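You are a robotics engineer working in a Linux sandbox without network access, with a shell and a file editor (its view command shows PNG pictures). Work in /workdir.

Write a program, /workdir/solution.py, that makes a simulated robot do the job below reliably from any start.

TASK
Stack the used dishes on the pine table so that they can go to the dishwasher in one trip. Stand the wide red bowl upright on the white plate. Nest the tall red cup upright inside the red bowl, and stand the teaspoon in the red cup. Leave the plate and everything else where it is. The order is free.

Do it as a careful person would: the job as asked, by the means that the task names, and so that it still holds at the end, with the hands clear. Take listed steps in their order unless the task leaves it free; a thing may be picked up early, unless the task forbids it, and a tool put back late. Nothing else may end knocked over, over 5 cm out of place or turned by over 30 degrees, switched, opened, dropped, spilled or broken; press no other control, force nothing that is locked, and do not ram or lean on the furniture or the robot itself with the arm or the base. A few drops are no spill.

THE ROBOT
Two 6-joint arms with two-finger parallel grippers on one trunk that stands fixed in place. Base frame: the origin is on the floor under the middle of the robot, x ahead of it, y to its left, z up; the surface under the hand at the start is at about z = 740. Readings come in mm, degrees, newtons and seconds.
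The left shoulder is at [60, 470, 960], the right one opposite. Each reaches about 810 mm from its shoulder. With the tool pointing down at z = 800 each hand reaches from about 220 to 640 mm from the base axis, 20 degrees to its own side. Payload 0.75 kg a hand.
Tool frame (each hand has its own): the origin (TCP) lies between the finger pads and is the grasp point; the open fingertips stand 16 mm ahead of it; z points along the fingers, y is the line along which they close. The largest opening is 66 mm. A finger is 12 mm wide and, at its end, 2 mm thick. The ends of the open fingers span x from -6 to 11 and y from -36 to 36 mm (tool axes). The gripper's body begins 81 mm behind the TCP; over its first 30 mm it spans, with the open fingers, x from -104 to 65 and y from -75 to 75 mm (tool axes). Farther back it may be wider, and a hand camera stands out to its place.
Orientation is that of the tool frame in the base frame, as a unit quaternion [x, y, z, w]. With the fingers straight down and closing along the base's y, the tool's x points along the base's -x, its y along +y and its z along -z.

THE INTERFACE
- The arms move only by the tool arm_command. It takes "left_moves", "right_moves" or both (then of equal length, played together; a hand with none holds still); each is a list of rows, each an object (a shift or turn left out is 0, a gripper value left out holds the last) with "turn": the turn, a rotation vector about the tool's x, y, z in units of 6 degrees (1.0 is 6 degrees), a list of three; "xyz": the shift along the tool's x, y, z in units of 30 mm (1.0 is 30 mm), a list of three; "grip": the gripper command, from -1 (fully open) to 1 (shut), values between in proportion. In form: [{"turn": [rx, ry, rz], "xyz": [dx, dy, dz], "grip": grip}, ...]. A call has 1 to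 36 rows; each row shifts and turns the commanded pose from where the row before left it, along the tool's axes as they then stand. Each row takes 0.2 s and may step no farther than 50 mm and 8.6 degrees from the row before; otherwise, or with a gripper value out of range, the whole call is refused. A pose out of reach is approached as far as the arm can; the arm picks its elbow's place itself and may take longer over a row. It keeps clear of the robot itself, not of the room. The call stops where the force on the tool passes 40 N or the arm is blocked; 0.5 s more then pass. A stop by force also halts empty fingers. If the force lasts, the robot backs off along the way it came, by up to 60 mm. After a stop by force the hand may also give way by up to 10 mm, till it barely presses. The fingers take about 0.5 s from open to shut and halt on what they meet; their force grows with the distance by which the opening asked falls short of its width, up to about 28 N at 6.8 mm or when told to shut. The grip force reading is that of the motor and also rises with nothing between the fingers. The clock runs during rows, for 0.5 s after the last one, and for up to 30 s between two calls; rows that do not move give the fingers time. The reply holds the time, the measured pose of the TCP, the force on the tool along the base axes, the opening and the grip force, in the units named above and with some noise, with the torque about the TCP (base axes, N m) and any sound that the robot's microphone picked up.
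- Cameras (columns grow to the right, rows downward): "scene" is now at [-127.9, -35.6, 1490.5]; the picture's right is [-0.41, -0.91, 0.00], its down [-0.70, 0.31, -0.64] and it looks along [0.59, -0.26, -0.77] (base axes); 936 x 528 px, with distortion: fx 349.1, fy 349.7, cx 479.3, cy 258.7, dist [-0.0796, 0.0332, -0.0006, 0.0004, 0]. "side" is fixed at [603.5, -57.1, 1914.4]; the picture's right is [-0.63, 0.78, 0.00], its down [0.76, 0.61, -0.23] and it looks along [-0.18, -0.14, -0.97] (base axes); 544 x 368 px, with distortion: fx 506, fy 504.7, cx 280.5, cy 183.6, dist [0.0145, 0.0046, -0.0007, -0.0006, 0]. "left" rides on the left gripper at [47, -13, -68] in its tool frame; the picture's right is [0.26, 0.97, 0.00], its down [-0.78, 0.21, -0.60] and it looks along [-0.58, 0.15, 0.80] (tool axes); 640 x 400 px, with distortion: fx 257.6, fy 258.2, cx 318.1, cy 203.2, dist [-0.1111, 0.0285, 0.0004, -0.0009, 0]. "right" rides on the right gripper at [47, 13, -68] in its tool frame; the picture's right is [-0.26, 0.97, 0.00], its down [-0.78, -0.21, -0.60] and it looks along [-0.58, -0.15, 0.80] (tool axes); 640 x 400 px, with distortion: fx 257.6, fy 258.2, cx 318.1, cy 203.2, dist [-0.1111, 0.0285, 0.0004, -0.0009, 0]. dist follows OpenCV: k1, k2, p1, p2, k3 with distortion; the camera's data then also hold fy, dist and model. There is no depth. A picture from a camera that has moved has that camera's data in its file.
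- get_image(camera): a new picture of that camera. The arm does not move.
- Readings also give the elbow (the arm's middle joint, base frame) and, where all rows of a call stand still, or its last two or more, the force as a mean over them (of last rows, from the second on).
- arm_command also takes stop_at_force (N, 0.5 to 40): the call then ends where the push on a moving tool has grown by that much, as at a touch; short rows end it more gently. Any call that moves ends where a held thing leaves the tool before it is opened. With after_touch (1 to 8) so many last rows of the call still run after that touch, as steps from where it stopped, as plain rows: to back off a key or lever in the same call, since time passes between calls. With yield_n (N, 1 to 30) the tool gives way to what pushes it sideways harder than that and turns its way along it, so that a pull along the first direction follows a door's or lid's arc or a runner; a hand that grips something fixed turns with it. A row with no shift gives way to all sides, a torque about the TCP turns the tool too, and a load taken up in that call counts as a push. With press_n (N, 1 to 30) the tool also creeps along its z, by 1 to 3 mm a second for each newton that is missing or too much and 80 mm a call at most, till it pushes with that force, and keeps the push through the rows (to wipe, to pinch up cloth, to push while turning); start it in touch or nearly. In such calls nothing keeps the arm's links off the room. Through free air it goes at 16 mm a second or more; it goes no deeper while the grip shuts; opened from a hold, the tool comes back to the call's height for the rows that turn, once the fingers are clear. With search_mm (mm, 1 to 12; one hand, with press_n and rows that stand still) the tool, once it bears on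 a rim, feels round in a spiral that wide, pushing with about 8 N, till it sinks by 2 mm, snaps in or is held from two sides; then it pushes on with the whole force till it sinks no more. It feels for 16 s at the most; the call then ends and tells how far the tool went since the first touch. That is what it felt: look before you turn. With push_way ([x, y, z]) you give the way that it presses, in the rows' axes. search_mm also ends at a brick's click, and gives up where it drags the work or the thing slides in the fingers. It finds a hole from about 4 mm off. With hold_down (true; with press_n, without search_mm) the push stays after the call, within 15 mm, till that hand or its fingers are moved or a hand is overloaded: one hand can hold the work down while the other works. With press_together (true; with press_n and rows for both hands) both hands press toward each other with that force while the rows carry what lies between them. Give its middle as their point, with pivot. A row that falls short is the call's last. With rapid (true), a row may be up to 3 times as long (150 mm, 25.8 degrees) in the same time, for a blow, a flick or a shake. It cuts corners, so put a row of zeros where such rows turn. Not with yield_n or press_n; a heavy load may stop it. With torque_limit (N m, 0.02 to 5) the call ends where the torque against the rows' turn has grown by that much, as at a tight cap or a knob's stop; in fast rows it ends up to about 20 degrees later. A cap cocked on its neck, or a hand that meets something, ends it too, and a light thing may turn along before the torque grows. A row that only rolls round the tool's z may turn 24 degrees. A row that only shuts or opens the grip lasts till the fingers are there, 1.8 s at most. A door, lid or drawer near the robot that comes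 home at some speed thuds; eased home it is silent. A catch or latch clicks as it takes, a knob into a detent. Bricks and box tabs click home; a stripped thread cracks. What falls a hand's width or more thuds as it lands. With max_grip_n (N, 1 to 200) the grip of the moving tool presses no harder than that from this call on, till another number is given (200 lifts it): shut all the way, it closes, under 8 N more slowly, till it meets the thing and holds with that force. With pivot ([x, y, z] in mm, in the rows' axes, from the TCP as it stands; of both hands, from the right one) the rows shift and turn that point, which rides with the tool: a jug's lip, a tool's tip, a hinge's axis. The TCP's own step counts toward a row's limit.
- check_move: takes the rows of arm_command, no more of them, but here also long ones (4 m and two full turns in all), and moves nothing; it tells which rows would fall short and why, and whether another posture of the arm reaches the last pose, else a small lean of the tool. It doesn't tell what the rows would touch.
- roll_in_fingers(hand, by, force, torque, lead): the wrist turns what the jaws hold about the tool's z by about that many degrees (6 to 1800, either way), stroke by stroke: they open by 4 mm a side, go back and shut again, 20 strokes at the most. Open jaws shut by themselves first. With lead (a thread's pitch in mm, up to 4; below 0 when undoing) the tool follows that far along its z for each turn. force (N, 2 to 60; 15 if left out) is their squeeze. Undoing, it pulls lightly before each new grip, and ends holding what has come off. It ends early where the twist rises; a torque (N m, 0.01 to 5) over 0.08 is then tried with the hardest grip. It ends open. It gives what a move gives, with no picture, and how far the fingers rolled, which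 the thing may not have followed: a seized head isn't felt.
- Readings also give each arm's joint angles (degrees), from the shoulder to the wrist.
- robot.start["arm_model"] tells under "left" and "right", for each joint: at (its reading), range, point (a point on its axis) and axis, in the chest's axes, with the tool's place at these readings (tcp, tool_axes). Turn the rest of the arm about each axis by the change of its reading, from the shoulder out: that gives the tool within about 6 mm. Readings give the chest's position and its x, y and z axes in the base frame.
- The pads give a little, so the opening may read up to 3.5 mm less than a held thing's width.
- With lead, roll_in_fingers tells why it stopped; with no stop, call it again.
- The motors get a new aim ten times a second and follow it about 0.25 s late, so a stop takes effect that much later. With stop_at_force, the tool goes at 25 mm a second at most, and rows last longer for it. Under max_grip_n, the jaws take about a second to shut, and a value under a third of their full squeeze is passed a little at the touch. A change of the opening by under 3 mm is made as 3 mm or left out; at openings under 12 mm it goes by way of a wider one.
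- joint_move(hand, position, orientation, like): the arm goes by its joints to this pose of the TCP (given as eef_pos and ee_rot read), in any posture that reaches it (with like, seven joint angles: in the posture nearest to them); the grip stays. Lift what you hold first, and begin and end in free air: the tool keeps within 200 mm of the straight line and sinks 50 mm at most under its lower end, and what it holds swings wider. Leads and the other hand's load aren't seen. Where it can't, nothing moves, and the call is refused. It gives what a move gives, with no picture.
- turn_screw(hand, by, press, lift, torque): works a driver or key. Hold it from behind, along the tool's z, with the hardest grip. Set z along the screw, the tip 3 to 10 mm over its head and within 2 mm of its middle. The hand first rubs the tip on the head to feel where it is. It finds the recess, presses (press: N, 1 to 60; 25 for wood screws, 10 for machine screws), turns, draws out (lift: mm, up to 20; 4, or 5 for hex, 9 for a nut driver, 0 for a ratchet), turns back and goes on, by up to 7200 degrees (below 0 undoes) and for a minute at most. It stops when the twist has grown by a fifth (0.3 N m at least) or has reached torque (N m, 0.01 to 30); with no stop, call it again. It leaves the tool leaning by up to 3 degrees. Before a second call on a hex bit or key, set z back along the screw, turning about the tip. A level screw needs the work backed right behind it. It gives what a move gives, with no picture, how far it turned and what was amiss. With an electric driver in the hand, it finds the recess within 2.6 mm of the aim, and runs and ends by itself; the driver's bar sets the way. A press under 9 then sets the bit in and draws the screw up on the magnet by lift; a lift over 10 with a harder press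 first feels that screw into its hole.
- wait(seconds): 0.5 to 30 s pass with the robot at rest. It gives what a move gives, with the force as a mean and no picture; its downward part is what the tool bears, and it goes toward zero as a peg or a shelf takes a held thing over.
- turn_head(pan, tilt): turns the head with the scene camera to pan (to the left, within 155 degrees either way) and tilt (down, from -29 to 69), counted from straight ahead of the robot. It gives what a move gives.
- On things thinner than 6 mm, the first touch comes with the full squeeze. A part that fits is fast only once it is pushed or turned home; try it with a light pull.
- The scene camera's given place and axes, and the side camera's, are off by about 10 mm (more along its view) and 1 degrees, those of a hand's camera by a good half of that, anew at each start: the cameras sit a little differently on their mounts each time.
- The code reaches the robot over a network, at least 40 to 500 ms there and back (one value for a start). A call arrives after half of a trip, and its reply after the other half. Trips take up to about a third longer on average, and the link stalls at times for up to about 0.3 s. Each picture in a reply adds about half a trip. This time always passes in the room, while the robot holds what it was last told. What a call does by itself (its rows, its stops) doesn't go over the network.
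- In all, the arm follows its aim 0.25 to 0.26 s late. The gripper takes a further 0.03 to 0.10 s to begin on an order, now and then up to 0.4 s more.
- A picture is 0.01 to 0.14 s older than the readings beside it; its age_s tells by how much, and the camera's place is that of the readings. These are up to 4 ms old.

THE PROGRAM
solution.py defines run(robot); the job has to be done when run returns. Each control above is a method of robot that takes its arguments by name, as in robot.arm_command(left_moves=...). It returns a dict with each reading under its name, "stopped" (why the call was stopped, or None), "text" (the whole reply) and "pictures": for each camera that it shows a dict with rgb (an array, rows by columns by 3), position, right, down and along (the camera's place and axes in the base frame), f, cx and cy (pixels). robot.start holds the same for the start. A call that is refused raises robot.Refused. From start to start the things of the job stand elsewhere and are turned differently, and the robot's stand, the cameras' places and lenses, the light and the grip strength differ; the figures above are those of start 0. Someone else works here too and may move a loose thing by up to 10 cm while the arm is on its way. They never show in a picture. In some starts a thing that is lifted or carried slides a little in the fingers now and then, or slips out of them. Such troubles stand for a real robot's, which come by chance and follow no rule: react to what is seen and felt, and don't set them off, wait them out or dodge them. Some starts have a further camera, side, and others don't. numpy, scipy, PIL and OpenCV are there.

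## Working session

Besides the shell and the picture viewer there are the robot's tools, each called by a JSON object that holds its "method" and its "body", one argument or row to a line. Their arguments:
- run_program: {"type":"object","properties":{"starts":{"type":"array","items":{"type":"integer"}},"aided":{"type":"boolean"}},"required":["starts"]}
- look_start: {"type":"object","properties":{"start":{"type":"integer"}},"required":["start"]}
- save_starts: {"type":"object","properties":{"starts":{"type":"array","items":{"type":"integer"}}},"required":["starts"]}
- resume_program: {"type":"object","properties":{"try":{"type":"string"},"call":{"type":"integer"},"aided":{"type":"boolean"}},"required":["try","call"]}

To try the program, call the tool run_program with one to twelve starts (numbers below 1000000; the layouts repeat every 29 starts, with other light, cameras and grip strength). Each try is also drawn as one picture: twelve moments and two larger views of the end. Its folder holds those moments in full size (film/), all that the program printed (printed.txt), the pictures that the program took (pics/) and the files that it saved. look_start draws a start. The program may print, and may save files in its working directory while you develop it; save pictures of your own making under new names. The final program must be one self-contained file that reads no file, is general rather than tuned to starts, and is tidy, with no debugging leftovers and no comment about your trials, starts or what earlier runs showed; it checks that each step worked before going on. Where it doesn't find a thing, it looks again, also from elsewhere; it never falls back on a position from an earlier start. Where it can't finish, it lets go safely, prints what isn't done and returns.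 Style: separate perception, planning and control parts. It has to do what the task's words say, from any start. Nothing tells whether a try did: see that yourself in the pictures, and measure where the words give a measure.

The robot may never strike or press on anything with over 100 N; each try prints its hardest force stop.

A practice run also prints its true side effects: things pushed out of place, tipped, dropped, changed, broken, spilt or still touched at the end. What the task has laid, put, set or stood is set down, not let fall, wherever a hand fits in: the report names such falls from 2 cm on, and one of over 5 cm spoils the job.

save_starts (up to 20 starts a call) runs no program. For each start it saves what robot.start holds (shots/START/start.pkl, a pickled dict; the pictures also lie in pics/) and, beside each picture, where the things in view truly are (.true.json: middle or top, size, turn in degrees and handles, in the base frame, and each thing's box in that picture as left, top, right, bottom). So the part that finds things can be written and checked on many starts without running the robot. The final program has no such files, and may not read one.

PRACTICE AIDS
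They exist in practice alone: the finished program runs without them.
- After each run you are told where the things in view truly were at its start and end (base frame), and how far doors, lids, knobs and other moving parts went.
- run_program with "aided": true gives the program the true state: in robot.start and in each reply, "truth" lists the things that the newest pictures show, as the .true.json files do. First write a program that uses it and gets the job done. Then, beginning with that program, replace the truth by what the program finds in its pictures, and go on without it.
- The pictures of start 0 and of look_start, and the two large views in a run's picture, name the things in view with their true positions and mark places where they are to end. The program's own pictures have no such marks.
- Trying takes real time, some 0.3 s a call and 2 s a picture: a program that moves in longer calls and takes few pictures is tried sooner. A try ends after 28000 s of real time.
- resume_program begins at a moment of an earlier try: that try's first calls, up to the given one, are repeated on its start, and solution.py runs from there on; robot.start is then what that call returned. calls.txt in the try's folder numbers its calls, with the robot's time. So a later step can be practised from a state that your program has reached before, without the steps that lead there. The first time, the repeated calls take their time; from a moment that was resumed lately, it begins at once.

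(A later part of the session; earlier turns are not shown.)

```bash
cd /workdir; cat src/p4_control.py
```

```text
# ======================================================================================
# Control
# ======================================================================================

FAST, STEADY, SLOW, CREEP = 36.0, 20.0, 10.0, 4.0  # mm a row
TOUCH = 3.0  # N
STIFFNESS = 1.0  # N for each mm that the command lies beyond the hand
SAG = np.array([0, -0.7, 0, 0, 0, 0])  # degrees by which the joints are aimed off, to bear the arm's weight
HEAD_TILT = 52.0


class Arm:
    """One arm. Poses are where the hand truly is, by the rig's estimate."""

    def __init__(self, body, side):
        self.body, self.side = body, side
        self.kinematics = body.rig.kinematics[side]
        self.command = self.joints  # the joint angles that the motors aim at
        self.trim = SAG  # added to a command, against sag and friction
        self.drifted = False

    def reading(self, name):
        return self.body.readings[f"{self.side}_{name}"]

    @property
    def joints(self):
        return np.array(self.reading("joint angles"))[Kinematics.JOINTS]

    @property
    def pose(self):
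        return self.body.rig.hand_pose(self.side, self.joints)

    @property
    def aim(self):
        """The pose that the hand has last been sent to."""
        return self.body.rig.hand_pose(self.side, self.command - self.trim)

    @property
    def opening(self):
        return self.reading("grip_width")

    def send(self, rows, **options):
        self.body.readings = self.body.robot.arm_command(**{f"{self.side}_moves": rows}, **options)
        if self.body.readings["stopped"] or "out of reach" in self.body.readings["text"]:
            self.abort(self.body.readings["stopped"] or "out of reach")

    def abort(self, reason):
        """A move has ended early: go on from where the arm is."""
        self.command, self.trim, self.drifted = self.joints, np.zeros(6), True
        raise Trouble(f"the {self.side} arm stopped: {reason}")

    def follow(self, waypoints, pace):
        """Move through joint angles, at pace mm a row."""
        if waypoints is None:
            raise Trouble(f"the {self.side} arm has no free way")
        corners = np.r_[[self.command], np.atleast_2d(waypoints) + self.trim]
        if not np.isfinite(corners).all():
            raise Trouble(f"out of the {self.side} arm's reach")
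        dense = resample(corners, np.arange(len(corners)), np.linspace(0, len(corners) - 1, 12 * len(corners) - 11))
        shifts, turns = self._steps(dense)
        effort = np.maximum(np.linalg.norm(shifts, axis=1), 5 * np.linalg.norm(turns, axis=1)) / pace
        effort = np.r_[0, np.cumsum(effort + 1e-6)]
        path = resample(dense, effort, np.linspace(0, effort[-1], int(effort[-1]) + 2))
        rows = [{"xyz": (d / 30).tolist(), "turn": (r / 6).tolist()} for d, r in zip(*self._steps(path))]
        for first in range(0, len(rows), 36):
            self.send(rows[first:first + 36])
        self.command = path[-1]
        miss = inverse(self.aim) @ self.pose
        if np.linalg.norm(miss[:3, 3]) > 50 or np.linalg.norm(rotvec_of(miss)) > 10:
            self.abort("far from its aim")

    def _steps(self, path):
        poses = self.kinematics.forward(path)
        steps = inverse(poses[:-1]) @ poses[1:]
        return steps[:, :3, 3], rotvec_of(steps)

    def line(self, pose, pace):
        """Move the hand in a straight line."""
        self.follow(self.body.rig.joints_for(self.side, blend(self.aim, pose, np.linspace(0.125, 1, 8))), pace)

    def settle(self, pose, tolerance=2.0, tries=4):
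        """In free air, trim the command until the readings show the hand at the pose."""
        wanted = self.body.rig.joints_for(self.side, pose)
        for _ in range(tries):
            miss = inverse(pose) @ self.pose
            if np.linalg.norm(miss[:3, 3]) < tolerance and np.linalg.norm(rotvec_of(miss)) < tolerance:
                return
            self.trim = np.clip(self.trim + 0.8 * (wanted - self.joints), -3, 3)
            self.follow(wanted, SLOW)

    def reach(self, pose, pace=SLOW, **limits):
        self.line(pose, pace)
        self.settle(pose, **limits)

    def rise_to(self, pose):
        """Leave a thing. The arm trails most on its way up, so it is first seen to rise."""
        self.reach(shift(12 * Z) @ self.pose, tolerance=7)
        self.reach(pose, tolerance=10)

    def touch_down(self):
        """Sink, by some 25 mm at most, until the hand or its load bears lightly on something. Returns how far."""
        before, aim = self.pose, self.aim
        down = self.kinematics.forward(self.command)[:3, :3].T @ -Z
        self.send([{}] * 8, press_n=TOUCH, push_way=down.tolist())
        sunk = before[2, 3] - self.pose[2, 3]
        lowered = self.body.rig.joints_for(self.side, shift(-(sunk + TOUCH / STIFFNESS) * Z) @ aim)
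        if np.isfinite(lowered).all():
            self.command = lowered + self.trim
        self.drifted = True
        return sunk

    def renew_command(self):
        """A press moves the motors' aim by an untold amount; in free air, give them a known one."""
        if self.drifted:
            pose = self.kinematics.forward(self.command)
            self.body.readings = self.body.robot.joint_move(
                hand=self.side, position=pose[:3, 3].tolist(),
                orientation=Rotation.from_matrix(pose[:3, :3]).as_quat().tolist())
            self.drifted = False

    def ease_off(self):
        """Take the push off fingertips that rest on the table, so that they can slide."""
        self.line(shift(5 * Z) @ self.aim, CREEP)

    def grip(self, opening):
        """Move the fingers; if they catch on what the tips rest on, the stop frees them for a second go."""
        rows = [{"grip": 1 - 2 * opening / FULL_OPENING}]
        try:
            self.send(rows)
        except Trouble:
            self.send(rows)

    def pinches(self):
        """Whether the shut fingers have something thin between them."""
        return 0.6 < self.opening < 12 and self.reading("grip_force") > 10


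class Body:
    """The robot with its newest readings, its cameras and the rig that calibrates them."""

    def __init__(self, robot):
        self.robot, self.readings = robot, robot.start
        chest = np.array(robot.start["chest position"])
        self.rig = Rig({side: Kinematics(robot.start["arm_model"][side], chest) for side in SIDES})
        self.arms = {side: Arm(self, side) for side in SIDES}

    def look(self, camera):
        picture = self.robot.get_image(camera=camera)["pictures"][camera]
        view = View(camera, picture, self.arms[camera].joints if camera in SIDES else None)
        return self.place(view)

    def place(self, view):
        self.rig.place(view)
        balls, fingers = [], []
        for side, arm in self.arms.items():
            balls.append(self.rig.kinematics[side].links(arm.joints))
            if side != view.camera:
                balls.append(as_balls(carry(arm.pose, HAND_BALLS[:, :3]), HAND_BALLS[:, 3]))
            points = finger_points(arm.opening)
            for finger in (points[points[:, 1] * sign >= 0] for sign in (-1, 1)):
                if (carry(inverse(view.pose) @ arm.pose, finger)[:, 2] > 0).all() or side == view.camera:
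                    fingers.append(carry(arm.pose, finger))
        view.mark_robot(np.concatenate(balls), fingers)
        return view

    def turn_head(self, pan, tilt):
        self.readings = self.robot.turn_head(pan=pan, tilt=tilt)
```

```bash
cd /workdir; cat src/p5_job.py
```

```text
# ======================================================================================
# The job
# ======================================================================================

ROUNDS = 20  # the most steps that are tried, repeats included
SPOON_SEEN = 0.28  # the least likeness that counts as a sight of the spoon
STEPS = {BOWL: "standing the bowl on the plate", CUP: "nesting the cup upright in the bowl"}
LAST_GAP = 11.0  # at this height over its seat a dish is centred for the last time


class Job:
    def __init__(self, robot):
        self.body = Body(robot)
        self.rig, self.arms = self.body.rig, self.body.arms
        self.planner = Planner(self.rig)
        self.scene = Scene()
        self.load = None
        self.table_votes, self.table = 0, None
        self.refuted = []  # poses at which a close look showed no spoon
        self.head = None  # where the scene camera is, once the cameras are calibrated
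        self.spoon_let_go = False

    def work(self):
        """Look, do the next step that is not done, and so on until all are done."""
        setbacks = 0
        for _ in range(ROUNDS):
            self.planner.variety = min(3.0 * max(setbacks - 1, 0), 9)
            try:
                self.withdraw()
                if self.head is None:
                    self.calibrate()
                views = self.survey()
                if not self.scene.seated(BOWL):
                    self.move_dish(BOWL)
                elif not self.scene.seated(CUP):
                    self.move_dish(CUP)
                elif self.locate_spoon(views):
                    self.move_spoon()
                else:
                    self.withdraw()
                    print("Done: the bowl is on the plate, the cup in the bowl and the spoon in the cup.")
                    return
                setbacks = 0
            except (Trouble, self.body.robot.Refused) as trouble:
                print(f"Trying again: {trouble}")
                setbacks += 1
        self.give_up()

    def give_up(self):
        for attempt in range(4):
            try:
                if attempt and self.load:
                    self.let_go()
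                self.withdraw()
                break
            except (Trouble, self.body.robot.Refused) as trouble:
                print(f"Could not withdraw: {trouble}")
        missing = [step for shape, step in STEPS.items() if not self.scene.seated(shape)]
        print("Not done: " + "; ".join(missing + ["standing the spoon in the cup."]))

    def let_go(self):
        """Lower what is held straight down until it rests on something, and open the hand."""
        arm = self.arms[self.load.side]
        for _ in range(15):
            if arm.touch_down() < 5:
                break
        arm.grip(OPENING[CUP])
        self.load = None

    # ---- Moving about ----------------------------------------------------------------

    def travel(self, side, joints, pace=FAST, load=None):
        arm = self.arms[side]
        start = arm.command - arm.trim
        if not np.allclose(joints, start, atol=1):
            path = self.planner.travel(side, start, joints, self.scene, arm.opening, self.arms[other_side(side)].joints, load)
            arm.trim = SAG
            arm.follow(path, pace)
        if load is None:
            arm.renew_command()

    def withdraw(self):
        """Set down whatever is held and bring both arms home with open hands, the lower one first."""
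        if self.load and self.arms[self.load.side].pinches():
            self.put_aside()
        self.load = None
        for side in sorted(SIDES, key=lambda side: self.arms[side].pose[2, 3]):
            self.travel(side, self.planner.home(side))
            if self.arms[side].opening < FULL_OPENING - 3:
                self.arms[side].grip(FULL_OPENING)

    def watch(self, plan, target, start):
        """Bring the free hand to where it sees the place of the work."""
        side = other_side(plan.side)
        sweep = np.r_[[self.arms[plan.side].joints], plan.sweep[::3], plan.sweep[-1:]]
        self.travel(side, self.planner.lookout(side, self.arms[side].joints, target, sweep, self.scene, self.head, [target, start]))

    # ---- Looking ---------------------------------------------------------------------

    def look(self, cameras=("scene", *SIDES)):
        return [self.body.look(camera) for camera in cameras]

    def see_dishes(self, views, needed=(), insist=True):
        """Bring the dishes in the scene up to date; the needed ones should be in sight."""
        held = None
        if self.load and self.load.shape:
            tool = self.arms[self.load.side].pose
            held = Dish(self.load.shape, tool @ inverse(self.load.grip), (6, 6, 5))
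        found = find_dishes(self.rig, views, self.scene.dishes, held, needed)
        self.scene.dishes.update(found)
        if held and held.shape in found:
            self.load.grip = inverse(found[held.shape].pose) @ self.arms[self.load.side].pose
        for shape in needed:
            if insist and shape not in found:
                raise Trouble(f"the {shape.name} is not in sight")
        return found

    def calibrate(self):
        """Learn where the hands and cameras truly are, from several views of the dishes."""
        for pan in (0, 25, -25):
            self.body.turn_head(pan, HEAD_TILT)
            overview = self.body.look("scene")
            if len(self.see_dishes([overview])) == 3:
                break
        if len(self.scene.dishes) < 2:
            raise Trouble("the dishes are not in sight")
        middle = np.mean([dish.foot for dish in self.scene.dishes.values()], 0) + 40 * Z
        views = [overview]
        for side, arm in self.arms.items():
            used = []
            for _ in range(3):
                if used:
                    self.travel(side, self.planner.new_viewpoint(side, middle, used, self.scene, self.arms[other_side(side)].joints))
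                used.append(arm.joints)
                views.append(self.body.look(side))
                displacement, contrast = find_mount(views[-1], arm.kinematics.forward(arm.joints), arm.opening)
                if contrast > 0.35:
                    self.rig.learn_mount(side, displacement)
                dishes = list(self.scene.dishes.values())
                fitted, _ = self.rig.fit([overview, views[-1]], dishes, True, [np.zeros(3), self.rig.aim(views[-1], dishes)])
                self.scene.dishes = {dish.shape: dish for dish in fitted}
            self.travel(side, self.planner.home(side))
        for view in views:
            self.rig.place(view)
        self.table_votes = witnesses(views[1:], FLOOR_PLAN, self.scene.dishes.values())
        self.head = overview.eye

    def other_views(self):
        """Fresh views from other places, one after the other; both hands stay at home between them."""
        middle = np.array([450, 0, TABLE_Z + 40])
        used = {side: [self.planner.home(side)] for side in SIDES}
        for side, across in zip(SIDES * 3, (150, -150, -50, 50, 300, -300)):
            used[side].append(self.planner.new_viewpoint(side, middle + across * Y, used[side], self.scene,
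                                                         self.arms[other_side(side)].joints))
            self.travel(side, used[side][-1])
            view = self.body.look(side)
            self.travel(side, self.planner.home(side))
            yield view

    def survey(self):
        """Find the dishes, the table and the other things on it. Returns the views."""
        views = self.look()
        elsewhere = self.other_views()
        while len(self.see_dishes(views, (PLATE, BOWL, CUP), insist=False)) < 3:
            views.append(next(elsewhere, None))
            if views[-1] is None:
                raise Trouble("not all dishes are in sight")
        dishes = self.scene.dishes.values()
        self.table_votes = self.table_votes + witnesses(views, FLOOR_PLAN, dishes)
        self.table = find_table(*self.table_votes)
        self.scene.clutter = find_clutter(views, self.table, dishes)
        self.scene.spots = FLOOR_PLAN[::4, ::4][(self.table[::4, ::4] > 110) & (FLOOR_PLAN[::4, ::4, 0] < 650)]
        return views

    def locate_spoon(self, views):
        """Find the spoon. Returns true if it lies on the table, false if it stands in the cup."""
        if self.spoon_let_go and self.spoon_stands():
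            return False
        self.spoon_let_go = False
        elsewhere = self.other_views()
        while views[-1] is not None:
            self.scene.spoon, score = find_spoon(views, self.table, self.refuted)
            if score > 2.1 * SPOON_SEEN:
                return True
            if len(views) == 3 and self.spoon_stands():
                return False
            views.append(next(elsewhere, None))
        raise Trouble("the spoon is not in sight")

    def spoon_stands(self):
        """Look into the cup from above."""
        for side, joints in self.planner.views_into(self.scene.dishes[CUP], self.scene):
            self.travel(side, joints)
            views = self.look(("scene", side))
            cup = self.see_dishes(views, [CUP])[CUP]
            self.travel(side, self.planner.home(side))
            cover = floor_cover(views[1], cup)
            if cover is not None and cover > 0.1:
                return True
        return False

    # ---- Dishes ----------------------------------------------------------------------

    def move_dish(self, shape):
        if shape is BOWL and self.scene.rests_in(CUP, BOWL):
            return self.move_aside(CUP)
        dish, seat = self.scene.dishes[shape], self.scene.seat(shape)
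        plan = self.planner.dish_transfer(dish, seat, self.scene)
        if plan is None:
            return self.move_aside(shape)
        self.watch(plan, seat + 0.6 * shape.height * Z, dish.foot + 40 * Z)
        self.take_dish(shape, plan)
        self.seat_dish(shape, plan.goal @ plan.grip)

    def move_aside(self, shape):
        """Stand a dish on the table where either hand can take it."""
        dish = self.scene.dishes[shape]
        spots = self.planner.free_spots(shape, self.scene.without(shape), 40)[::5]
        plan = self.planner.dish_transfer(dish, spots, self.scene)
        if plan is None:
            raise Trouble(f"no hand can take the {shape.name}")
        self.watch(plan, plan.goal[:3, 3] + 0.6 * shape.height * Z, dish.foot + 40 * Z)
        self.take_dish(shape, plan)
        self.stand_dish(plan.goal[:3, 3], plan.goal @ plan.grip)

    def take_dish(self, shape, plan):
        arm, pose = self.arms[plan.side], self.scene.dishes[shape].pose

        def checked(tolerance):
            dish = self.see_dishes(self.look(("scene", plan.side)), [shape])[shape]
            if dish.moved_from(pose) > tolerance:
                raise Trouble(f"the {shape.name} has moved")
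            return dish.pose

        self.travel(plan.side, self.rig.joints_for(plan.side, pose @ plan.standoff))
        pose = checked(20)
        arm.grip(OPENING[shape])
        arm.reach(pose @ plan.standoff, tolerance=4)
        arm.reach(pose @ plan.grip)
        pose = checked(10)
        arm.settle(pose @ plan.grip)
        self.load = Load(plan.side, shape, inverse(pose) @ arm.pose)
        arm.grip(0)
        self.check_hold()
        arm.reach(shift(20 * Z) @ arm.pose, tolerance=6)

    def check_hold(self):
        if not self.arms[self.load.side].pinches():
            raise Trouble(f"the {self.load.side} hand holds nothing")

    def carry_dish(self, pose):
        arm, other = self.arms[self.load.side], self.arms[other_side(self.load.side)]
        start = arm.pose @ inverse(self.load.grip)
        arm.follow(self.planner.carry_route(self.load, start, pose, self.scene, other.joints), STEADY)

    def seat_dish(self, shape, aim):
        """Carry the held dish over its support, looking again at every stop, and set it down."""
        support, arm = SUPPORT[shape], self.arms[self.load.side]
        over = support.height - SEAT[shape] + 25
        for stop in range(10):
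            self.check_hold()
            dish = self.see_dishes(self.look(), [shape, support])[shape]
            if support in SUPPORT and not self.scene.seated(support):
                raise Trouble(f"the {support.name} has left its place")
            seat = self.scene.seat(shape)
            goal = self.planner.dish_landing(arm.side, shape, self.load.grip, seat, self.scene.without(shape), aim)
            aim = goal @ self.load.grip
            aside, height = np.hypot(*(dish.foot - seat)[:2]), (dish.foot - seat)[2]
            if aside > 18 or dish.tilt > 15:
                self.carry_dish(shift(over * Z) @ goal)
            elif height > LAST_GAP + 6 or max(aside, dish.tilt) > 1.5 + 0.1 * PLAY[shape] + 0.3 * max(stop - 4, 0):
                if height > 3 * LAST_GAP:
                    arm.reach(shift(height * Z) @ aim, tolerance=4)
                arm.reach(shift(max(height / 4, LAST_GAP) * Z) @ aim, tolerance=1.5)
            elif support is PLATE:
                return self.set_dish_down(goal)
            else:  # a press on the bowl's sloping wall would tip it
                arm.reach(shift(min(2 + 2 * aside - height, 0) * Z) @ arm.pose, CREEP, tries=2)
                return self.release_dish()
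        raise Trouble(f"the {shape.name} does not come to rest over the {support.name}")

    def set_dish_down(self, goal):
        """Lower the held dish by feel onto something flat."""
        shape, arm = self.load.shape, self.arms[self.load.side]
        for slack in (4, 6, 9):
            arm.touch_down()
            self.check_hold()
            dish = self.see_dishes(self.look(), [shape])[shape]
            if dish.foot[2] - goal[2, 3] < slack:
                return self.release_dish()
        raise Trouble(f"the {shape.name} does not go down")

    def release_dish(self):
        shape, grip, arm = self.load.shape, self.load.grip, self.arms[self.load.side]
        arm.grip(OPENING[shape])
        self.load = None
        arm.rise_to(arm.pose @ inverse(grip) @ shift(APPROACH * rim_way(shape, grip)) @ grip)

    def put_aside(self):
        """Set the held thing down on a free part of the table."""
        side, shape, arm = self.load.side, self.load.shape, self.arms[self.load.side]
        self.travel(other_side(side), self.planner.home(other_side(side)))
        if shape:
            return self.stand_dish(self.planner.free_spots(shape, self.scene.without(shape), 60), arm.pose)
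        goal = self.planner.table_landing(self.load, self.scene, arm.pose)
        if goal is None:
            raise Trouble(f"the {side} hand cannot lay the spoon down")
        self.carry_spoon(goal @ shift(SPOON_SWOOP[0]))
        for offset in (SPOON_SWOOP[1], 45 * Z):
            arm.line(goal @ shift(offset) @ self.load.grip, SLOW)
        self.lay_spoon(goal)

    def stand_dish(self, spots, aim):
        """Stand the held dish on the table, at the spot that keeps the tool nearest to its aim."""
        shape, arm = self.load.shape, self.arms[self.load.side]
        for height in (30, 10):
            self.check_hold()
            self.see_dishes(self.look(), [shape], insist=False)
            goal = self.planner.dish_landing(arm.side, shape, self.load.grip, spots, self.scene.without(shape), aim)
            aim = goal @ self.load.grip
            if height > 10:
                self.carry_dish(shift(height * Z) @ goal)
            arm.reach(shift(height * Z) @ aim, tolerance=3)
        self.set_dish_down(goal)

    # ---- The spoon -------------------------------------------------------------------

    def move_spoon(self):
        plan = self.planner.spoon_transfer(self.scene)
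        if plan is not None:
            self.watch(plan, self.scene.dishes[CUP].foot + CUP.height * Z, self.scene.spoon[:3, 3])
            self.take_spoon(plan)
            self.stand_spoon(plan.goal)
            return
        plan = self.planner.spoon_relocation(self.scene)
        if plan is None:
            self.refuted.append(self.scene.spoon)
            raise Trouble("no hand can take the spoon")
        self.take_spoon(plan)
        self.carry_spoon(shift(45 * Z) @ plan.goal)
        self.lay_spoon(plan.goal)

    def take_spoon(self, plan):
        arm = self.arms[plan.side]
        self.travel(plan.side, self.rig.joints_for(plan.side, self.scene.spoon @ plan.standoff))
        views = self.look([plan.side])
        pose, score = refine_spoon(views, self.scene.spoon, 21)
        if score < max(SPOON_SEEN, refine_spoon(views, turned_round(self.scene.spoon), 21)[1]):
            self.refuted.append(self.scene.spoon)
            raise Trouble("the spoon does not lie as it seemed to")
        if self.planner.table_merit(plan.side, (pose @ plan.grip)[None], self.scene) < -4:
            raise Trouble("the spoon has moved")
        arm.grip(40)
        arm.reach(shift(14 * Z) @ pose @ plan.grip, tolerance=3)
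        pose, score = refine_spoon(self.look([plan.side]), pose, 3)
        if score < SPOON_SEEN / 2:
            raise Trouble("the spoon has moved")
        arm.grip(SPOON_OPENING)
        arm.reach(shift(8 * Z) @ pose @ plan.grip, tolerance=3)
        arm.touch_down()
        arm.ease_off()
        self.load = Load(plan.side, None, plan.grip)
        arm.grip(0)
        self.check_hold()
        arm.line(shift(45 * Z) @ arm.pose, SLOW)
        self.check_hold()

    def carry_spoon(self, pose):
        side = self.load.side
        self.travel(side, self.rig.joints_for(side, pose @ self.load.grip), STEADY, self.load)
        self.check_hold()

    def lay_spoon(self, goal):
        arm, grip = self.arms[self.load.side], self.load.grip
        arm.reach(shift(12 * Z) @ goal @ grip, tolerance=4)
        arm.touch_down()
        arm.ease_off()
        arm.grip(SPOON_OPENING)
        self.load = None
        arm.rise_to(shift(50 * Z) @ arm.pose)

    def spoon_landing(self):
        """Look at the cup and at how the spoon hangs. Returns its grip and where to let it go."""
        side, arm = self.load.side, self.arms[self.load.side]
        views = self.look()
        self.see_dishes(views, [CUP])
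        if not (self.scene.seated(BOWL) and self.scene.seated(CUP)):
            raise Trouble("the stack has been disturbed")
        seen, score = find_held_spoon([view for view in views if view.camera != side], arm.pose, self.load.grip, arm.opening)
        for grip in (seen if score > SPOON_SEEN else self.load.grip, self.load.grip):
            goal = self.planner.cup_landing(replace(self.load, grip=grip), self.scene, arm.pose)
            if goal is not None:
                return grip, goal
        raise Trouble(f"the {side} hand cannot bring the spoon into the cup")

    def stand_spoon(self, goal):
        """Carry the held spoon over the cup, centre its tip, and lower it in."""
        arm = self.arms[self.load.side]
        self.carry_spoon(over_cup(self.scene.dishes[CUP], goal))
        for _ in range(5):
            grip, goal = self.spoon_landing()
            hover = over_cup(self.scene.dishes[CUP], goal) @ grip
            miss = np.linalg.norm(np.subtract(*carry(np.array([hover, arm.pose]) @ inverse(grip), SPOON_TIP[None])))
            if miss > 40:
                self.carry_spoon(hover @ inverse(self.load.grip))
                continue
            arm.reach(hover, tolerance=3)
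            self.check_hold()
            if miss < 14:
                break
        else:
            raise Trouble("the spoon does not come to rest over the cup")
        self.spoon_let_go = True
        arm.reach(shift(20 * Z) @ goal @ grip, tolerance=2.5)
        arm.reach(goal @ grip, CREEP, tries=2)
        self.check_hold()
        arm.grip(SPOON_RELEASE)
        self.load = None
        arm.rise_to(shift(60 * Z) @ arm.pose)


def run(robot):
    Job(robot).work()
```

```bash
cd /workdir; cat src/p3_planning.py
```

```text
# ======================================================================================
# Planning
# ======================================================================================

OPENING = {BOWL: 44.0, CUP: 36.0}
GRIP_DEPTH = {BOWL: 16.0, CUP: 22.0}  # how far the TCP goes below the rim
SPOON_OPENING, SPOON_RELEASE = 26.0, 16.0
SPOON_SLANTS = (-14, -7, 0, 7)  # in the cup; below zero its tip comes under the hand
SPOON_SWOOP = np.array([[130.0, 0, 145], [30, 0, 100]])  # on this way down, a spoon that hangs trails its tip
APPROACH = 72.0  # how far from a grasp the hand stops to look


def rim_grips(shape, most):
    """Tool poses, in a dish's frame, that pinch its rim at +x, and how far each leans along the rim."""
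    height = shape.height - GRIP_DEPTH[shape]
    wall = shift([shape.radius(height) - WALL / 2, 0, height]) @ turn(Y, 180 + np.degrees(np.arctan(shape.slope(height))))
    flip, lean = grid([-90, 90], span(most, 15)).T
    return wall @ turn(Z, flip) @ turn(Y, lean) @ shift(-PAD_X * X), np.abs(lean)


def rim_way(shape, grip):
    """The direction, in a dish's frame, in which the hand slides off the rim."""
    up_the_wall = unit(unit(grip[..., :3, 3] * [1, 1, 0]) * shape.slope(shape.height - GRIP_DEPTH[shape]) + Z)
    return unit(up_the_wall - grip[..., :3, 2])


def spoon_grips(hold, leans, rolls=(0,)):
    """Tool poses, in the spoon's frame, that straddle the handle with a fingertip on the table.

    The pads meet at hold from the handle's end; the tool leans along the handle and rolls round it.
    """
    flip, lean, roll = grid([0, 180], leans, rolls).T
    tool = shift([hold, 0, np.interp(hold, SPOON[:, 0], SPOON[:, 2])]) @ turn(X, roll) @ turn(Y, 180 - lean) \
        @ turn(Z, flip) @ shift([-PAD_X, 0, -FINGER[0, 0]])
    lowest = carry(tool, finger_points(SPOON_OPENING))[..., 2].min(1)
    return turn(X, roll) @ shift((lowest / -np.cos(np.radians(roll)))[:, None] * Z) @ turn(X, -roll) @ tool


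END_GRIPS = spoon_grips(26.0, (30, 35, 40, 45))  # from these the spoon can be lowered into the cup
MIDDLE_GRIPS = spoon_grips(72.0, span(45, 7.5), span(24, 8))  # these only move it on the table


def spoon_in_cup(grip, slant):
    """The pose, in the cup's frame, at which a hanging spoon is best let go, and how far it then falls."""
    along = unit(SPOON_TIP - carry(grip, PINCH[None])[0])
    across = unit(np.cross(along, grip[:3, 2] + 0.01 * grip[:3, 0]))
    at_tip = shift(SPOON_TIP)
    at_tip[:3, :3] = np.c_[along, across, np.cross(along, across)]
    offset, fall = grid(span(16, 2), np.arange(8, 41, 2)).T
    poses = shift(np.c_[offset, 0 * fall, CUP.floor_height + fall]) @ turn(Y, 90 + slant) @ inverse(at_tip)
    spoon = carry(poses, spoon_points())
    wall = CUP.radius(spoon[..., 2]) - WALL - np.hypot(spoon[..., 0], spoon[..., 1])
    hand = CUP.distance(carry(poses @ grip, finger_points(SPOON_RELEASE, 1.5)))
    room = np.minimum(wall.min(-1) - 2, hand.min(-1))
    best = np.argmax(np.where(np.abs(offset) < 9 + abs(slant), np.minimum(room, 4) * 20 + 0.3 * room - fall, -np.inf))
    return poses[best], fall[best] if room[best] > 2.5 else np.inf


def over_cup(cup, goals):
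    """The poses from which the spoon is lowered to the goals, with its tip over the cup's middle."""
    return shift(cup.foot + (CUP.height + 30) * Z - carry(goals, SPOON_TIP[None])[..., 0, :]) @ goals


@dataclass
class Transfer:
    """How one hand takes a thing and sets it down. Tool poses are in the thing's frame."""

    side: str
    grip: np.ndarray
    standoff: np.ndarray
    goal: np.ndarray  # the thing's pose at the end
    sweep: np.ndarray  # joint angles that the arm passes on the way
    merit: float


class Planner:
    """Finds grasps, viewpoints and routes that the arms can reach and that touch nothing."""

    EASY_LOW, EASY_HIGH = np.array([-170, -98, 36, -168, 10, -168]), np.array([170, 64, 150, 168, 120, 168])

    def __init__(self, rig):
        self.rig = rig
        self.variety = 0.0  # how far choices stray from the best, so that what has failed is not repeated
        self.random = np.random.default_rng(0)

    def vary(self, scores):
        return scores + self.variety * self.random.standard_normal(np.shape(scores))

    def ease(self, joints):
        """By how many degrees joint angles keep within the range where the arm moves well."""
        return np.nan_to_num(np.minimum(joints - self.EASY_LOW, self.EASY_HIGH - joints).min(-1), nan=-99)

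    def hull(self, side, joints):
        """Balls that cover an arm with its hand."""
        balls = np.r_[HAND_BALLS, [[0, y, z, 24] for y in (-36, 0, 36) for z in (-5, -45)]]
        hand = as_balls(carry(self.rig.hand_pose(side, joints), balls[:, :3]), balls[:, 3])
        return np.concatenate([hand, self.rig.kinematics[side].links(joints)], -2)

    def apart(self, side, joints, other_joints):
        """Least distance from an arm to the other one in any of its postures."""
        other = self.hull(other_side(side), np.atleast_2d(other_joints)).reshape(-1, 4)
        balls = np.nan_to_num(self.hull(side, joints))
        distance, nearest = cKDTree(other[:, :3]).query(balls[..., :3])
        return (distance - balls[..., 3] - other[nearest, 3]).min(-1)

    def room(self, side, joints, scene, opening=None, load=None):
        """Clearance of an arm from the trunk, the table and the scene, with its fingers and load if given."""
        tool = self.rig.hand_pose(side, joints)
        hand = HAND_BALLS if opening is None else np.r_[HAND_BALLS, as_balls(finger_points(opening))]
        hand = as_balls(carry(tool, hand[:, :3]), hand[:, 3])
        held = [as_balls(load.points(tool))] if load else []
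        balls = np.concatenate([hand, *held, self.rig.kinematics[side].links(joints)[..., 3:, :]], -2)
        return np.nan_to_num(np.min([(hand[..., 0] - hand[..., 3]).min(-1) - TRUNK_FRONT,
                                     (balls[..., 2] - balls[..., 3]).min(-1) - TABLE_Z, scene.clearance(balls)], 0))

    def merit(self, side, poses, scene, opening, held=None):
        """How good it is to work at each pose of the tool; below zero it is not possible.

        The fingers may touch the dish that is given as held, or without one the table, but nothing else.
        """
        joints = self.rig.joints_for(side, poses)
        merit = np.minimum(self.ease(joints), 25)
        fit = merit > 0
        points = carry(poses[fit], finger_points(opening))
        fingers = scene.without(held).clearance(as_balls(points))
        if held is not None:
            fingers = np.minimum(fingers, points[..., 2].min(-1) - TABLE_Z)
        merit[fit] = np.minimum(merit[fit], np.minimum(self.room(side, joints[fit], scene) - 8, 2 * (fingers - 3)))
        return merit

    def route(self, side, poses, scene, opening, load=None, other_joints=None, margin=35):
        """Joint angles along the poses, raised where something is in the way; None if there is no way."""
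        lifts = np.arange(0, 301, 20.0)
        joints = self.rig.joints_for(side, shift(lifts[:, None, None] * Z) @ poses)
        room = self.room(side, joints, scene, opening, load)
        if other_joints is not None:
            room = np.minimum(room, self.apart(side, joints, other_joints))
        ease = self.ease(joints)
        free = (ease > min(ease[0, 0], 0) - 5) & (room >= margin)
        if not free.any(0).all():
            return None
        covered = np.r_[0, np.cumsum(np.linalg.norm(np.diff(poses[:, :2, 3], axis=0), axis=1))]
        needed = lifts[np.argmax(free, 0)]
        levels = np.ceil((needed - 0.7 * np.abs(covered[:, None] - covered)).max(1) / 20).astype(int)
        columns = np.arange(len(poses))
        if not free[levels, columns].all():
            return None
        path = np.r_[joints[:levels[0], 0], joints[levels, columns], joints[:levels[-1], -1][::-1]]
        return path if np.abs(np.diff(path, axis=0)).max() < 25 else None

    def travel(self, side, start, end, scene, opening, other_joints=None, load=None):
        """A way from one posture to another, for an empty hand or for one that holds the spoon."""
        for margin, vias in product((45, 25, 3), ([], [self.home(side)])):
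            corners = np.array([start, *vias, end])
            joints = resample(corners, np.linspace(0, 1, len(corners)), np.linspace(0, 1, 41))
            path = self.route(side, self.rig.hand_pose(side, joints), scene, opening, load, other_joints, margin)
            if path is not None:
                return path
        return None

    def carry_route(self, load, start, end, scene, other_joints=None):
        """A low way from one pose of a held dish to another."""
        poses = blend(start, end, np.linspace(0, 1, 31)) @ load.grip
        return self.route(load.side, poses, scene.without(load.shape), 0, load, other_joints, margin=22)

    # ---- Looking ---------------------------------------------------------------------

    def looking_at(self, side, target, heading, tilt, roll, distance):
        """Joint angles that put the target in the camera's clear view, just over the fingertips."""
        sign = 1 if side == "right" else -1
        sight = [47, 13 * sign, -68] + np.asarray(distance)[..., None] * unit(np.array([-0.3, -0.12 * sign, 0.95]))
        return self.rig.joints_for(side, shift(target) @ turn(Z, heading) @ turn(Y, 180 - np.asarray(tilt))
                                   @ turn(Z, roll) @ shift(-sight))

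    def home(self, side):
        """A posture beside the work, from which the hand's camera sees the table."""
        sign = 1 if side == "right" else -1
        return self.rig.kinematics[side].solve(shift([320, -430 * sign, 1090]) @ turn(Z, 80 * sign) @ turn(Y, 160))

    def viewpoints(self, side, target, distances, scene, other_joints, tilts=(0, 15, 30, 45, 60), rolls=span(60, 30)):
        """Free postures from which a hand's camera sees the target, and where it then is."""
        joints = self.looking_at(side, target, *grid(np.arange(0, 360, 20), tilts, rolls, distances).T)
        joints = joints[self.ease(joints) > 10]
        joints = joints[self.room(side, joints, scene, FULL_OPENING) > 55]
        joints = joints[self.apart(side, joints, other_joints) > 60]
        return joints, carry(self.rig.hand_pose(side, joints), np.array([[47, 0, -68]]))[:, 0]

    def unblocked(self, side, joints, eyes, target):
        """How far an arm keeps from the lines of sight to the target; joints or eyes may be many."""
        hull = self.hull(side, joints)[..., None, :]
        sight = eyes[..., None, None, :] + np.linspace(0, 0.9, 20)[:, None] * (target - eyes)[..., None, None, :]
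        return (np.linalg.norm(sight - hull[..., :3], axis=-1) - hull[..., 3]).min((-1, -2))

    def lookout(self, side, joints, target, sweep, scene, head, spots):
        """A posture that shows the target from the side, clear of the other arm's sweep and of the head's view."""
        options, eyes = self.viewpoints(side, target, (320, 400, 480, 560), scene, sweep, tilts=(30, 45, 60))
        if not len(options):
            return self.home(side)
        score = (np.minimum(self.unblocked(other_side(side), sweep[-1], eyes, target), 50)
                 + 0.4 * sum(np.minimum(self.unblocked(side, options, head, spot), 60) for spot in spots)
                 - np.abs(60 - angle_between(eyes - target, Z)) - 0.08 * np.linalg.norm(eyes - target, axis=1)
                 - 0.05 * np.abs(options - joints).sum(1))
        return options[np.argmax(self.vary(score))]

    def new_viewpoint(self, side, target, used, scene, other_joints):
        """A posture that shows the target and is as unlike the used ones as can be."""
        options, _ = self.viewpoints(side, target, (380, 460), scene, other_joints)
        options = options[(np.abs(options[:, 3]) < 70) & (np.abs(options[:, 5]) < 110)
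                          & (self.rig.hand_pose(side, options)[:, 2, 3] > TABLE_Z + 240)]
        if not len(options):
            return self.home(side)
        novelty = np.linalg.norm((options[:, None] - np.array(used)) * [1, 1, 1, 0.7, 1, 0.3], axis=-1).min(1)
        return options[np.argmax(self.vary(novelty))]

    def views_into(self, cup, scene):
        """For each hand that has one, the posture that best shows the inside of the cup; best first."""
        mouth = cup.foot + CUP.height * Z
        found = []
        for side in SIDES:
            options, eyes = self.viewpoints(side, mouth, (160, 190, 220), scene, self.home(other_side(side)),
                                            tilts=np.arange(0, 46, 7.5), rolls=span(180, 20))
            cost = angle_between(eyes - mouth, Z) + 0.03 * self.vary(np.abs(options - self.home(side))).sum(1)
            if len(options):
                found.append((cost.min(), side, options[np.argmin(cost)]))
        return [(side, joints) for _, side, joints in sorted(found, key=lambda option: option[0])]

    # ---- Dishes ----------------------------------------------------------------------

    def dish_transfer(self, dish, goals, scene):
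        """The best way for one hand to take a dish by its rim and stand it at one of the goals, if any."""
        grips, leans = rim_grips(dish.shape, 45 if dish.tilt < 40 else 60)
        standoffs = shift(APPROACH * rim_way(dish.shape, grips)) @ grips
        spins = turn(Z, np.arange(0, 360, 15.0))
        starts = dish.pose @ spins
        ends = (shift(np.atleast_2d(goals))[:, None] @ spins).reshape(-1, 4, 4)
        swing = np.degrees(np.arccos(np.clip((np.einsum("aij,bij->ab", starts[:, :3, :3], ends[:, :3, :3]) - 1) / 2, -1, 1)))
        uphill = np.clip(starts[:, 2, 0] / 0.3, -1, 1)  # in a leaning dish, what it holds lies on the low side
        rest = scene.without(dish.shape)

        def merits(side, poses, scene):
            return np.min([self.merit(side, poses[:, None] @ tool, scene, OPENING[dish.shape], dish.shape)
                           for tool in (grips, standoffs)], 0)

        options = []
        for side in SIDES:
            table = np.minimum(merits(side, starts, scene)[:, None], merits(side, ends, rest)[None])
            taste = self.vary(12 * uphill)[:, None, None] - 0.04 * swing[..., None] - 0.2 * leans
            score = np.where(table > 0, table + taste, -99)
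            options += [(score.flat[k], side, *np.unravel_index(k, score.shape))
                        for k in np.argsort(-score, axis=None)[:12] if score.flat[k] > -99]
        for score, side, a, b, g in sorted(options, reverse=True):
            sweep = self.carry_route(Load(side, dish.shape, grips[g]), starts[a], ends[b], scene)
            if sweep is not None:
                return Transfer(side, spins[a] @ grips[g], spins[a] @ standoffs[g], ends[b] @ inverse(spins[a]), sweep, score)
        return None

    def dish_landing(self, side, shape, grip, goals, scene, aim):
        """The best upright pose at one of the goals for a held dish, with the tool near its aim."""
        ends = (shift(np.atleast_2d(goals))[:, None] @ turn(Z, np.arange(0, 360, 5.0))).reshape(-1, 4, 4)
        merit = self.merit(side, ends @ grip, scene, OPENING[shape], shape)
        change = inverse(aim) @ ends @ grip
        effort = 0.03 * np.linalg.norm(change[:, :3, 3], axis=1) + 0.1 * np.linalg.norm(rotvec_of(change), axis=1)
        if merit.max() <= 0:
            raise Trouble(f"the {side} hand cannot set the {shape.name} down there")
        return ends[np.argmax(np.where(merit > 0, np.minimum(merit, 8) - effort, -np.inf))]

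    def free_spots(self, shape, scene, count):
        """Places on the table where a dish can stand, first those that both hands reach best."""
        spots = scene.spots[scene.clearance(as_balls(carry(shift(scene.spots), shape.skin()))) > 40]
        return spots[np.argsort(np.linalg.norm(spots[:, :2] - [420, 0], axis=1))[:count]]

    # ---- The spoon -------------------------------------------------------------------

    def table_merit(self, side, poses, scene):
        """The merit of tool poses with the fingertips on the table, and of the way down to them."""
        return np.minimum(*(self.merit(side, shift(height * Z) @ poses, scene, SPOON_OPENING) for height in (0, 45)))

    def cup_merit(self, side, grip, scene, most_fall=21):
        """Poses at which the spoon may be let go in the cup, and their merits."""
        cup = scene.dishes[CUP]
        insides, falls = map(np.array, zip(*(spoon_in_cup(grip, slant) for slant in SPOON_SLANTS)))
        goals = cup.pose @ turn(Z, np.arange(0, 360, 10.0))[:, None] @ insides
        merit = np.min([self.merit(side, poses @ grip, scene, SPOON_RELEASE, CUP)
                        for poses in (goals, shift(60 * Z) @ goals, over_cup(cup, goals))], 0)
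        taste = -0.7 * falls - 0.1 * np.abs(SPOON_SLANTS)
        return goals.reshape(-1, 4, 4), np.where((merit > 0) & (falls < most_fall), np.minimum(merit, 15) + taste, -99).ravel()

    def _first_free(self, options, scene, over):
        """The best of the options (merit, side, grip, goal) for which the spoon can be carried to over(goal)."""
        for merit, side, grip, goal in sorted(options, key=lambda option: -option[0])[:20]:
            start, above, end = self.rig.joints_for(side, np.array([scene.spoon, over(goal), goal]) @ grip)
            sweep = self.travel(side, start, above, scene, SPOON_RELEASE, load=Load(side, None, grip))
            if sweep is not None:
                return Transfer(side, grip, shift(45 * Z) @ grip, goal, np.r_[sweep, [end]], merit)
        return None

    def _swing(self, side, start, ends):
        joints = self.rig.joints_for(side, np.r_[[start], ends])
        return np.nan_to_num(np.abs(joints[1:] - joints[0]).sum(1))

    def spoon_transfer(self, scene):
        """The best way for one hand to take the spoon from the table into the cup."""
        options = []
        for side in SIDES:
            for grip, pick in zip(END_GRIPS, self.table_merit(side, scene.spoon @ END_GRIPS, scene)):
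                if pick > 2:
                    goals, merits = self.cup_merit(side, grip, scene)
                    scores = self.vary(min(pick, 15)) + merits - 0.02 * self._swing(side, scene.spoon @ grip, goals @ grip)
                    options += [(scores[k], side, grip, goals[k]) for k in np.argsort(-scores)[:3] if merits[k] > -99]
        return self._first_free(options, scene, lambda goal: over_cup(scene.dishes[CUP], goal))

    def _nearest(self, load, goals, merits, start):
        """The best of the goals for a spoon that is already in the hand, if any will do."""
        scores = np.where(merits > -99, merits - 0.4 * self._swing(load.side, start, goals @ load.grip), -np.inf)
        return goals[np.argmax(scores)] if merits.max() > -99 else None

    def cup_landing(self, load, scene, start):
        return self._nearest(load, *self.cup_merit(load.side, load.grip, scene, most_fall=37), start)

    def table_landing(self, load, scene, start):
        goals = self.spoon_spots(scene)
        merits = np.min([self.table_merit(load.side, goals @ shift(offset) @ load.grip, scene)
                         for offset in (*SPOON_SWOOP, 0 * Z)], 0)
        return self._nearest(load, goals, np.where(merits > 0, merits, -99), start)

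    def spoon_spots(self, scene):
        """Poses in which the spoon can lie free on the table."""
        goals = lying_spoon(np.concatenate([np.c_[scene.spots[:, :2], np.full(len(scene.spots), heading)]
                                            for heading in range(0, 360, 20)]))
        return goals[scene.clearance(as_balls(carry(goals, spoon_points()))) > 35]

    def spoon_relocation(self, scene):
        """A way to lay the spoon elsewhere, so that it can then be taken into the cup."""
        goals = self.spoon_spots(scene)
        onward = np.full(len(goals), -99.0)
        for side, grip in product(SIDES, END_GRIPS):
            pick = self.table_merit(side, goals @ grip, scene)
            onward = np.maximum(onward, np.where(pick > 8, np.minimum(pick, 18) + self.cup_merit(side, grip, scene)[1].max(), -99))
        goals, onward = goals[onward > -50], onward[onward > -50]
        options = []
        for side in SIDES:
            rolls = np.abs(90 - angle_between(MIDDLE_GRIPS[:, :3, 1], Z))
            picks = self.table_merit(side, scene.spoon @ MIDDLE_GRIPS, scene)
            taste = self.vary(-0.6 * rolls - 0.1 * angle_between(MIDDLE_GRIPS[:, :3, 2], -Z))
            picks = np.where(picks > 0, np.minimum(picks, 15) + taste, -99)
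            for g in [g for g in np.argsort(-picks)[:4] if picks[g] > -99]:
                grip = MIDDLE_GRIPS[g]
                merits = self.table_merit(side, goals @ grip, scene)
                scores = picks[g] + np.minimum(merits, 15) + onward - 0.02 * self._swing(side, scene.spoon @ grip, goals @ grip)
                options += [(scores[k], side, grip, goals[k]) for k in np.argsort(-scores)[:5] if merits[k] > 0]
        return self._first_free(options, scene, lambda goal: shift(45 * Z) @ goal)
```

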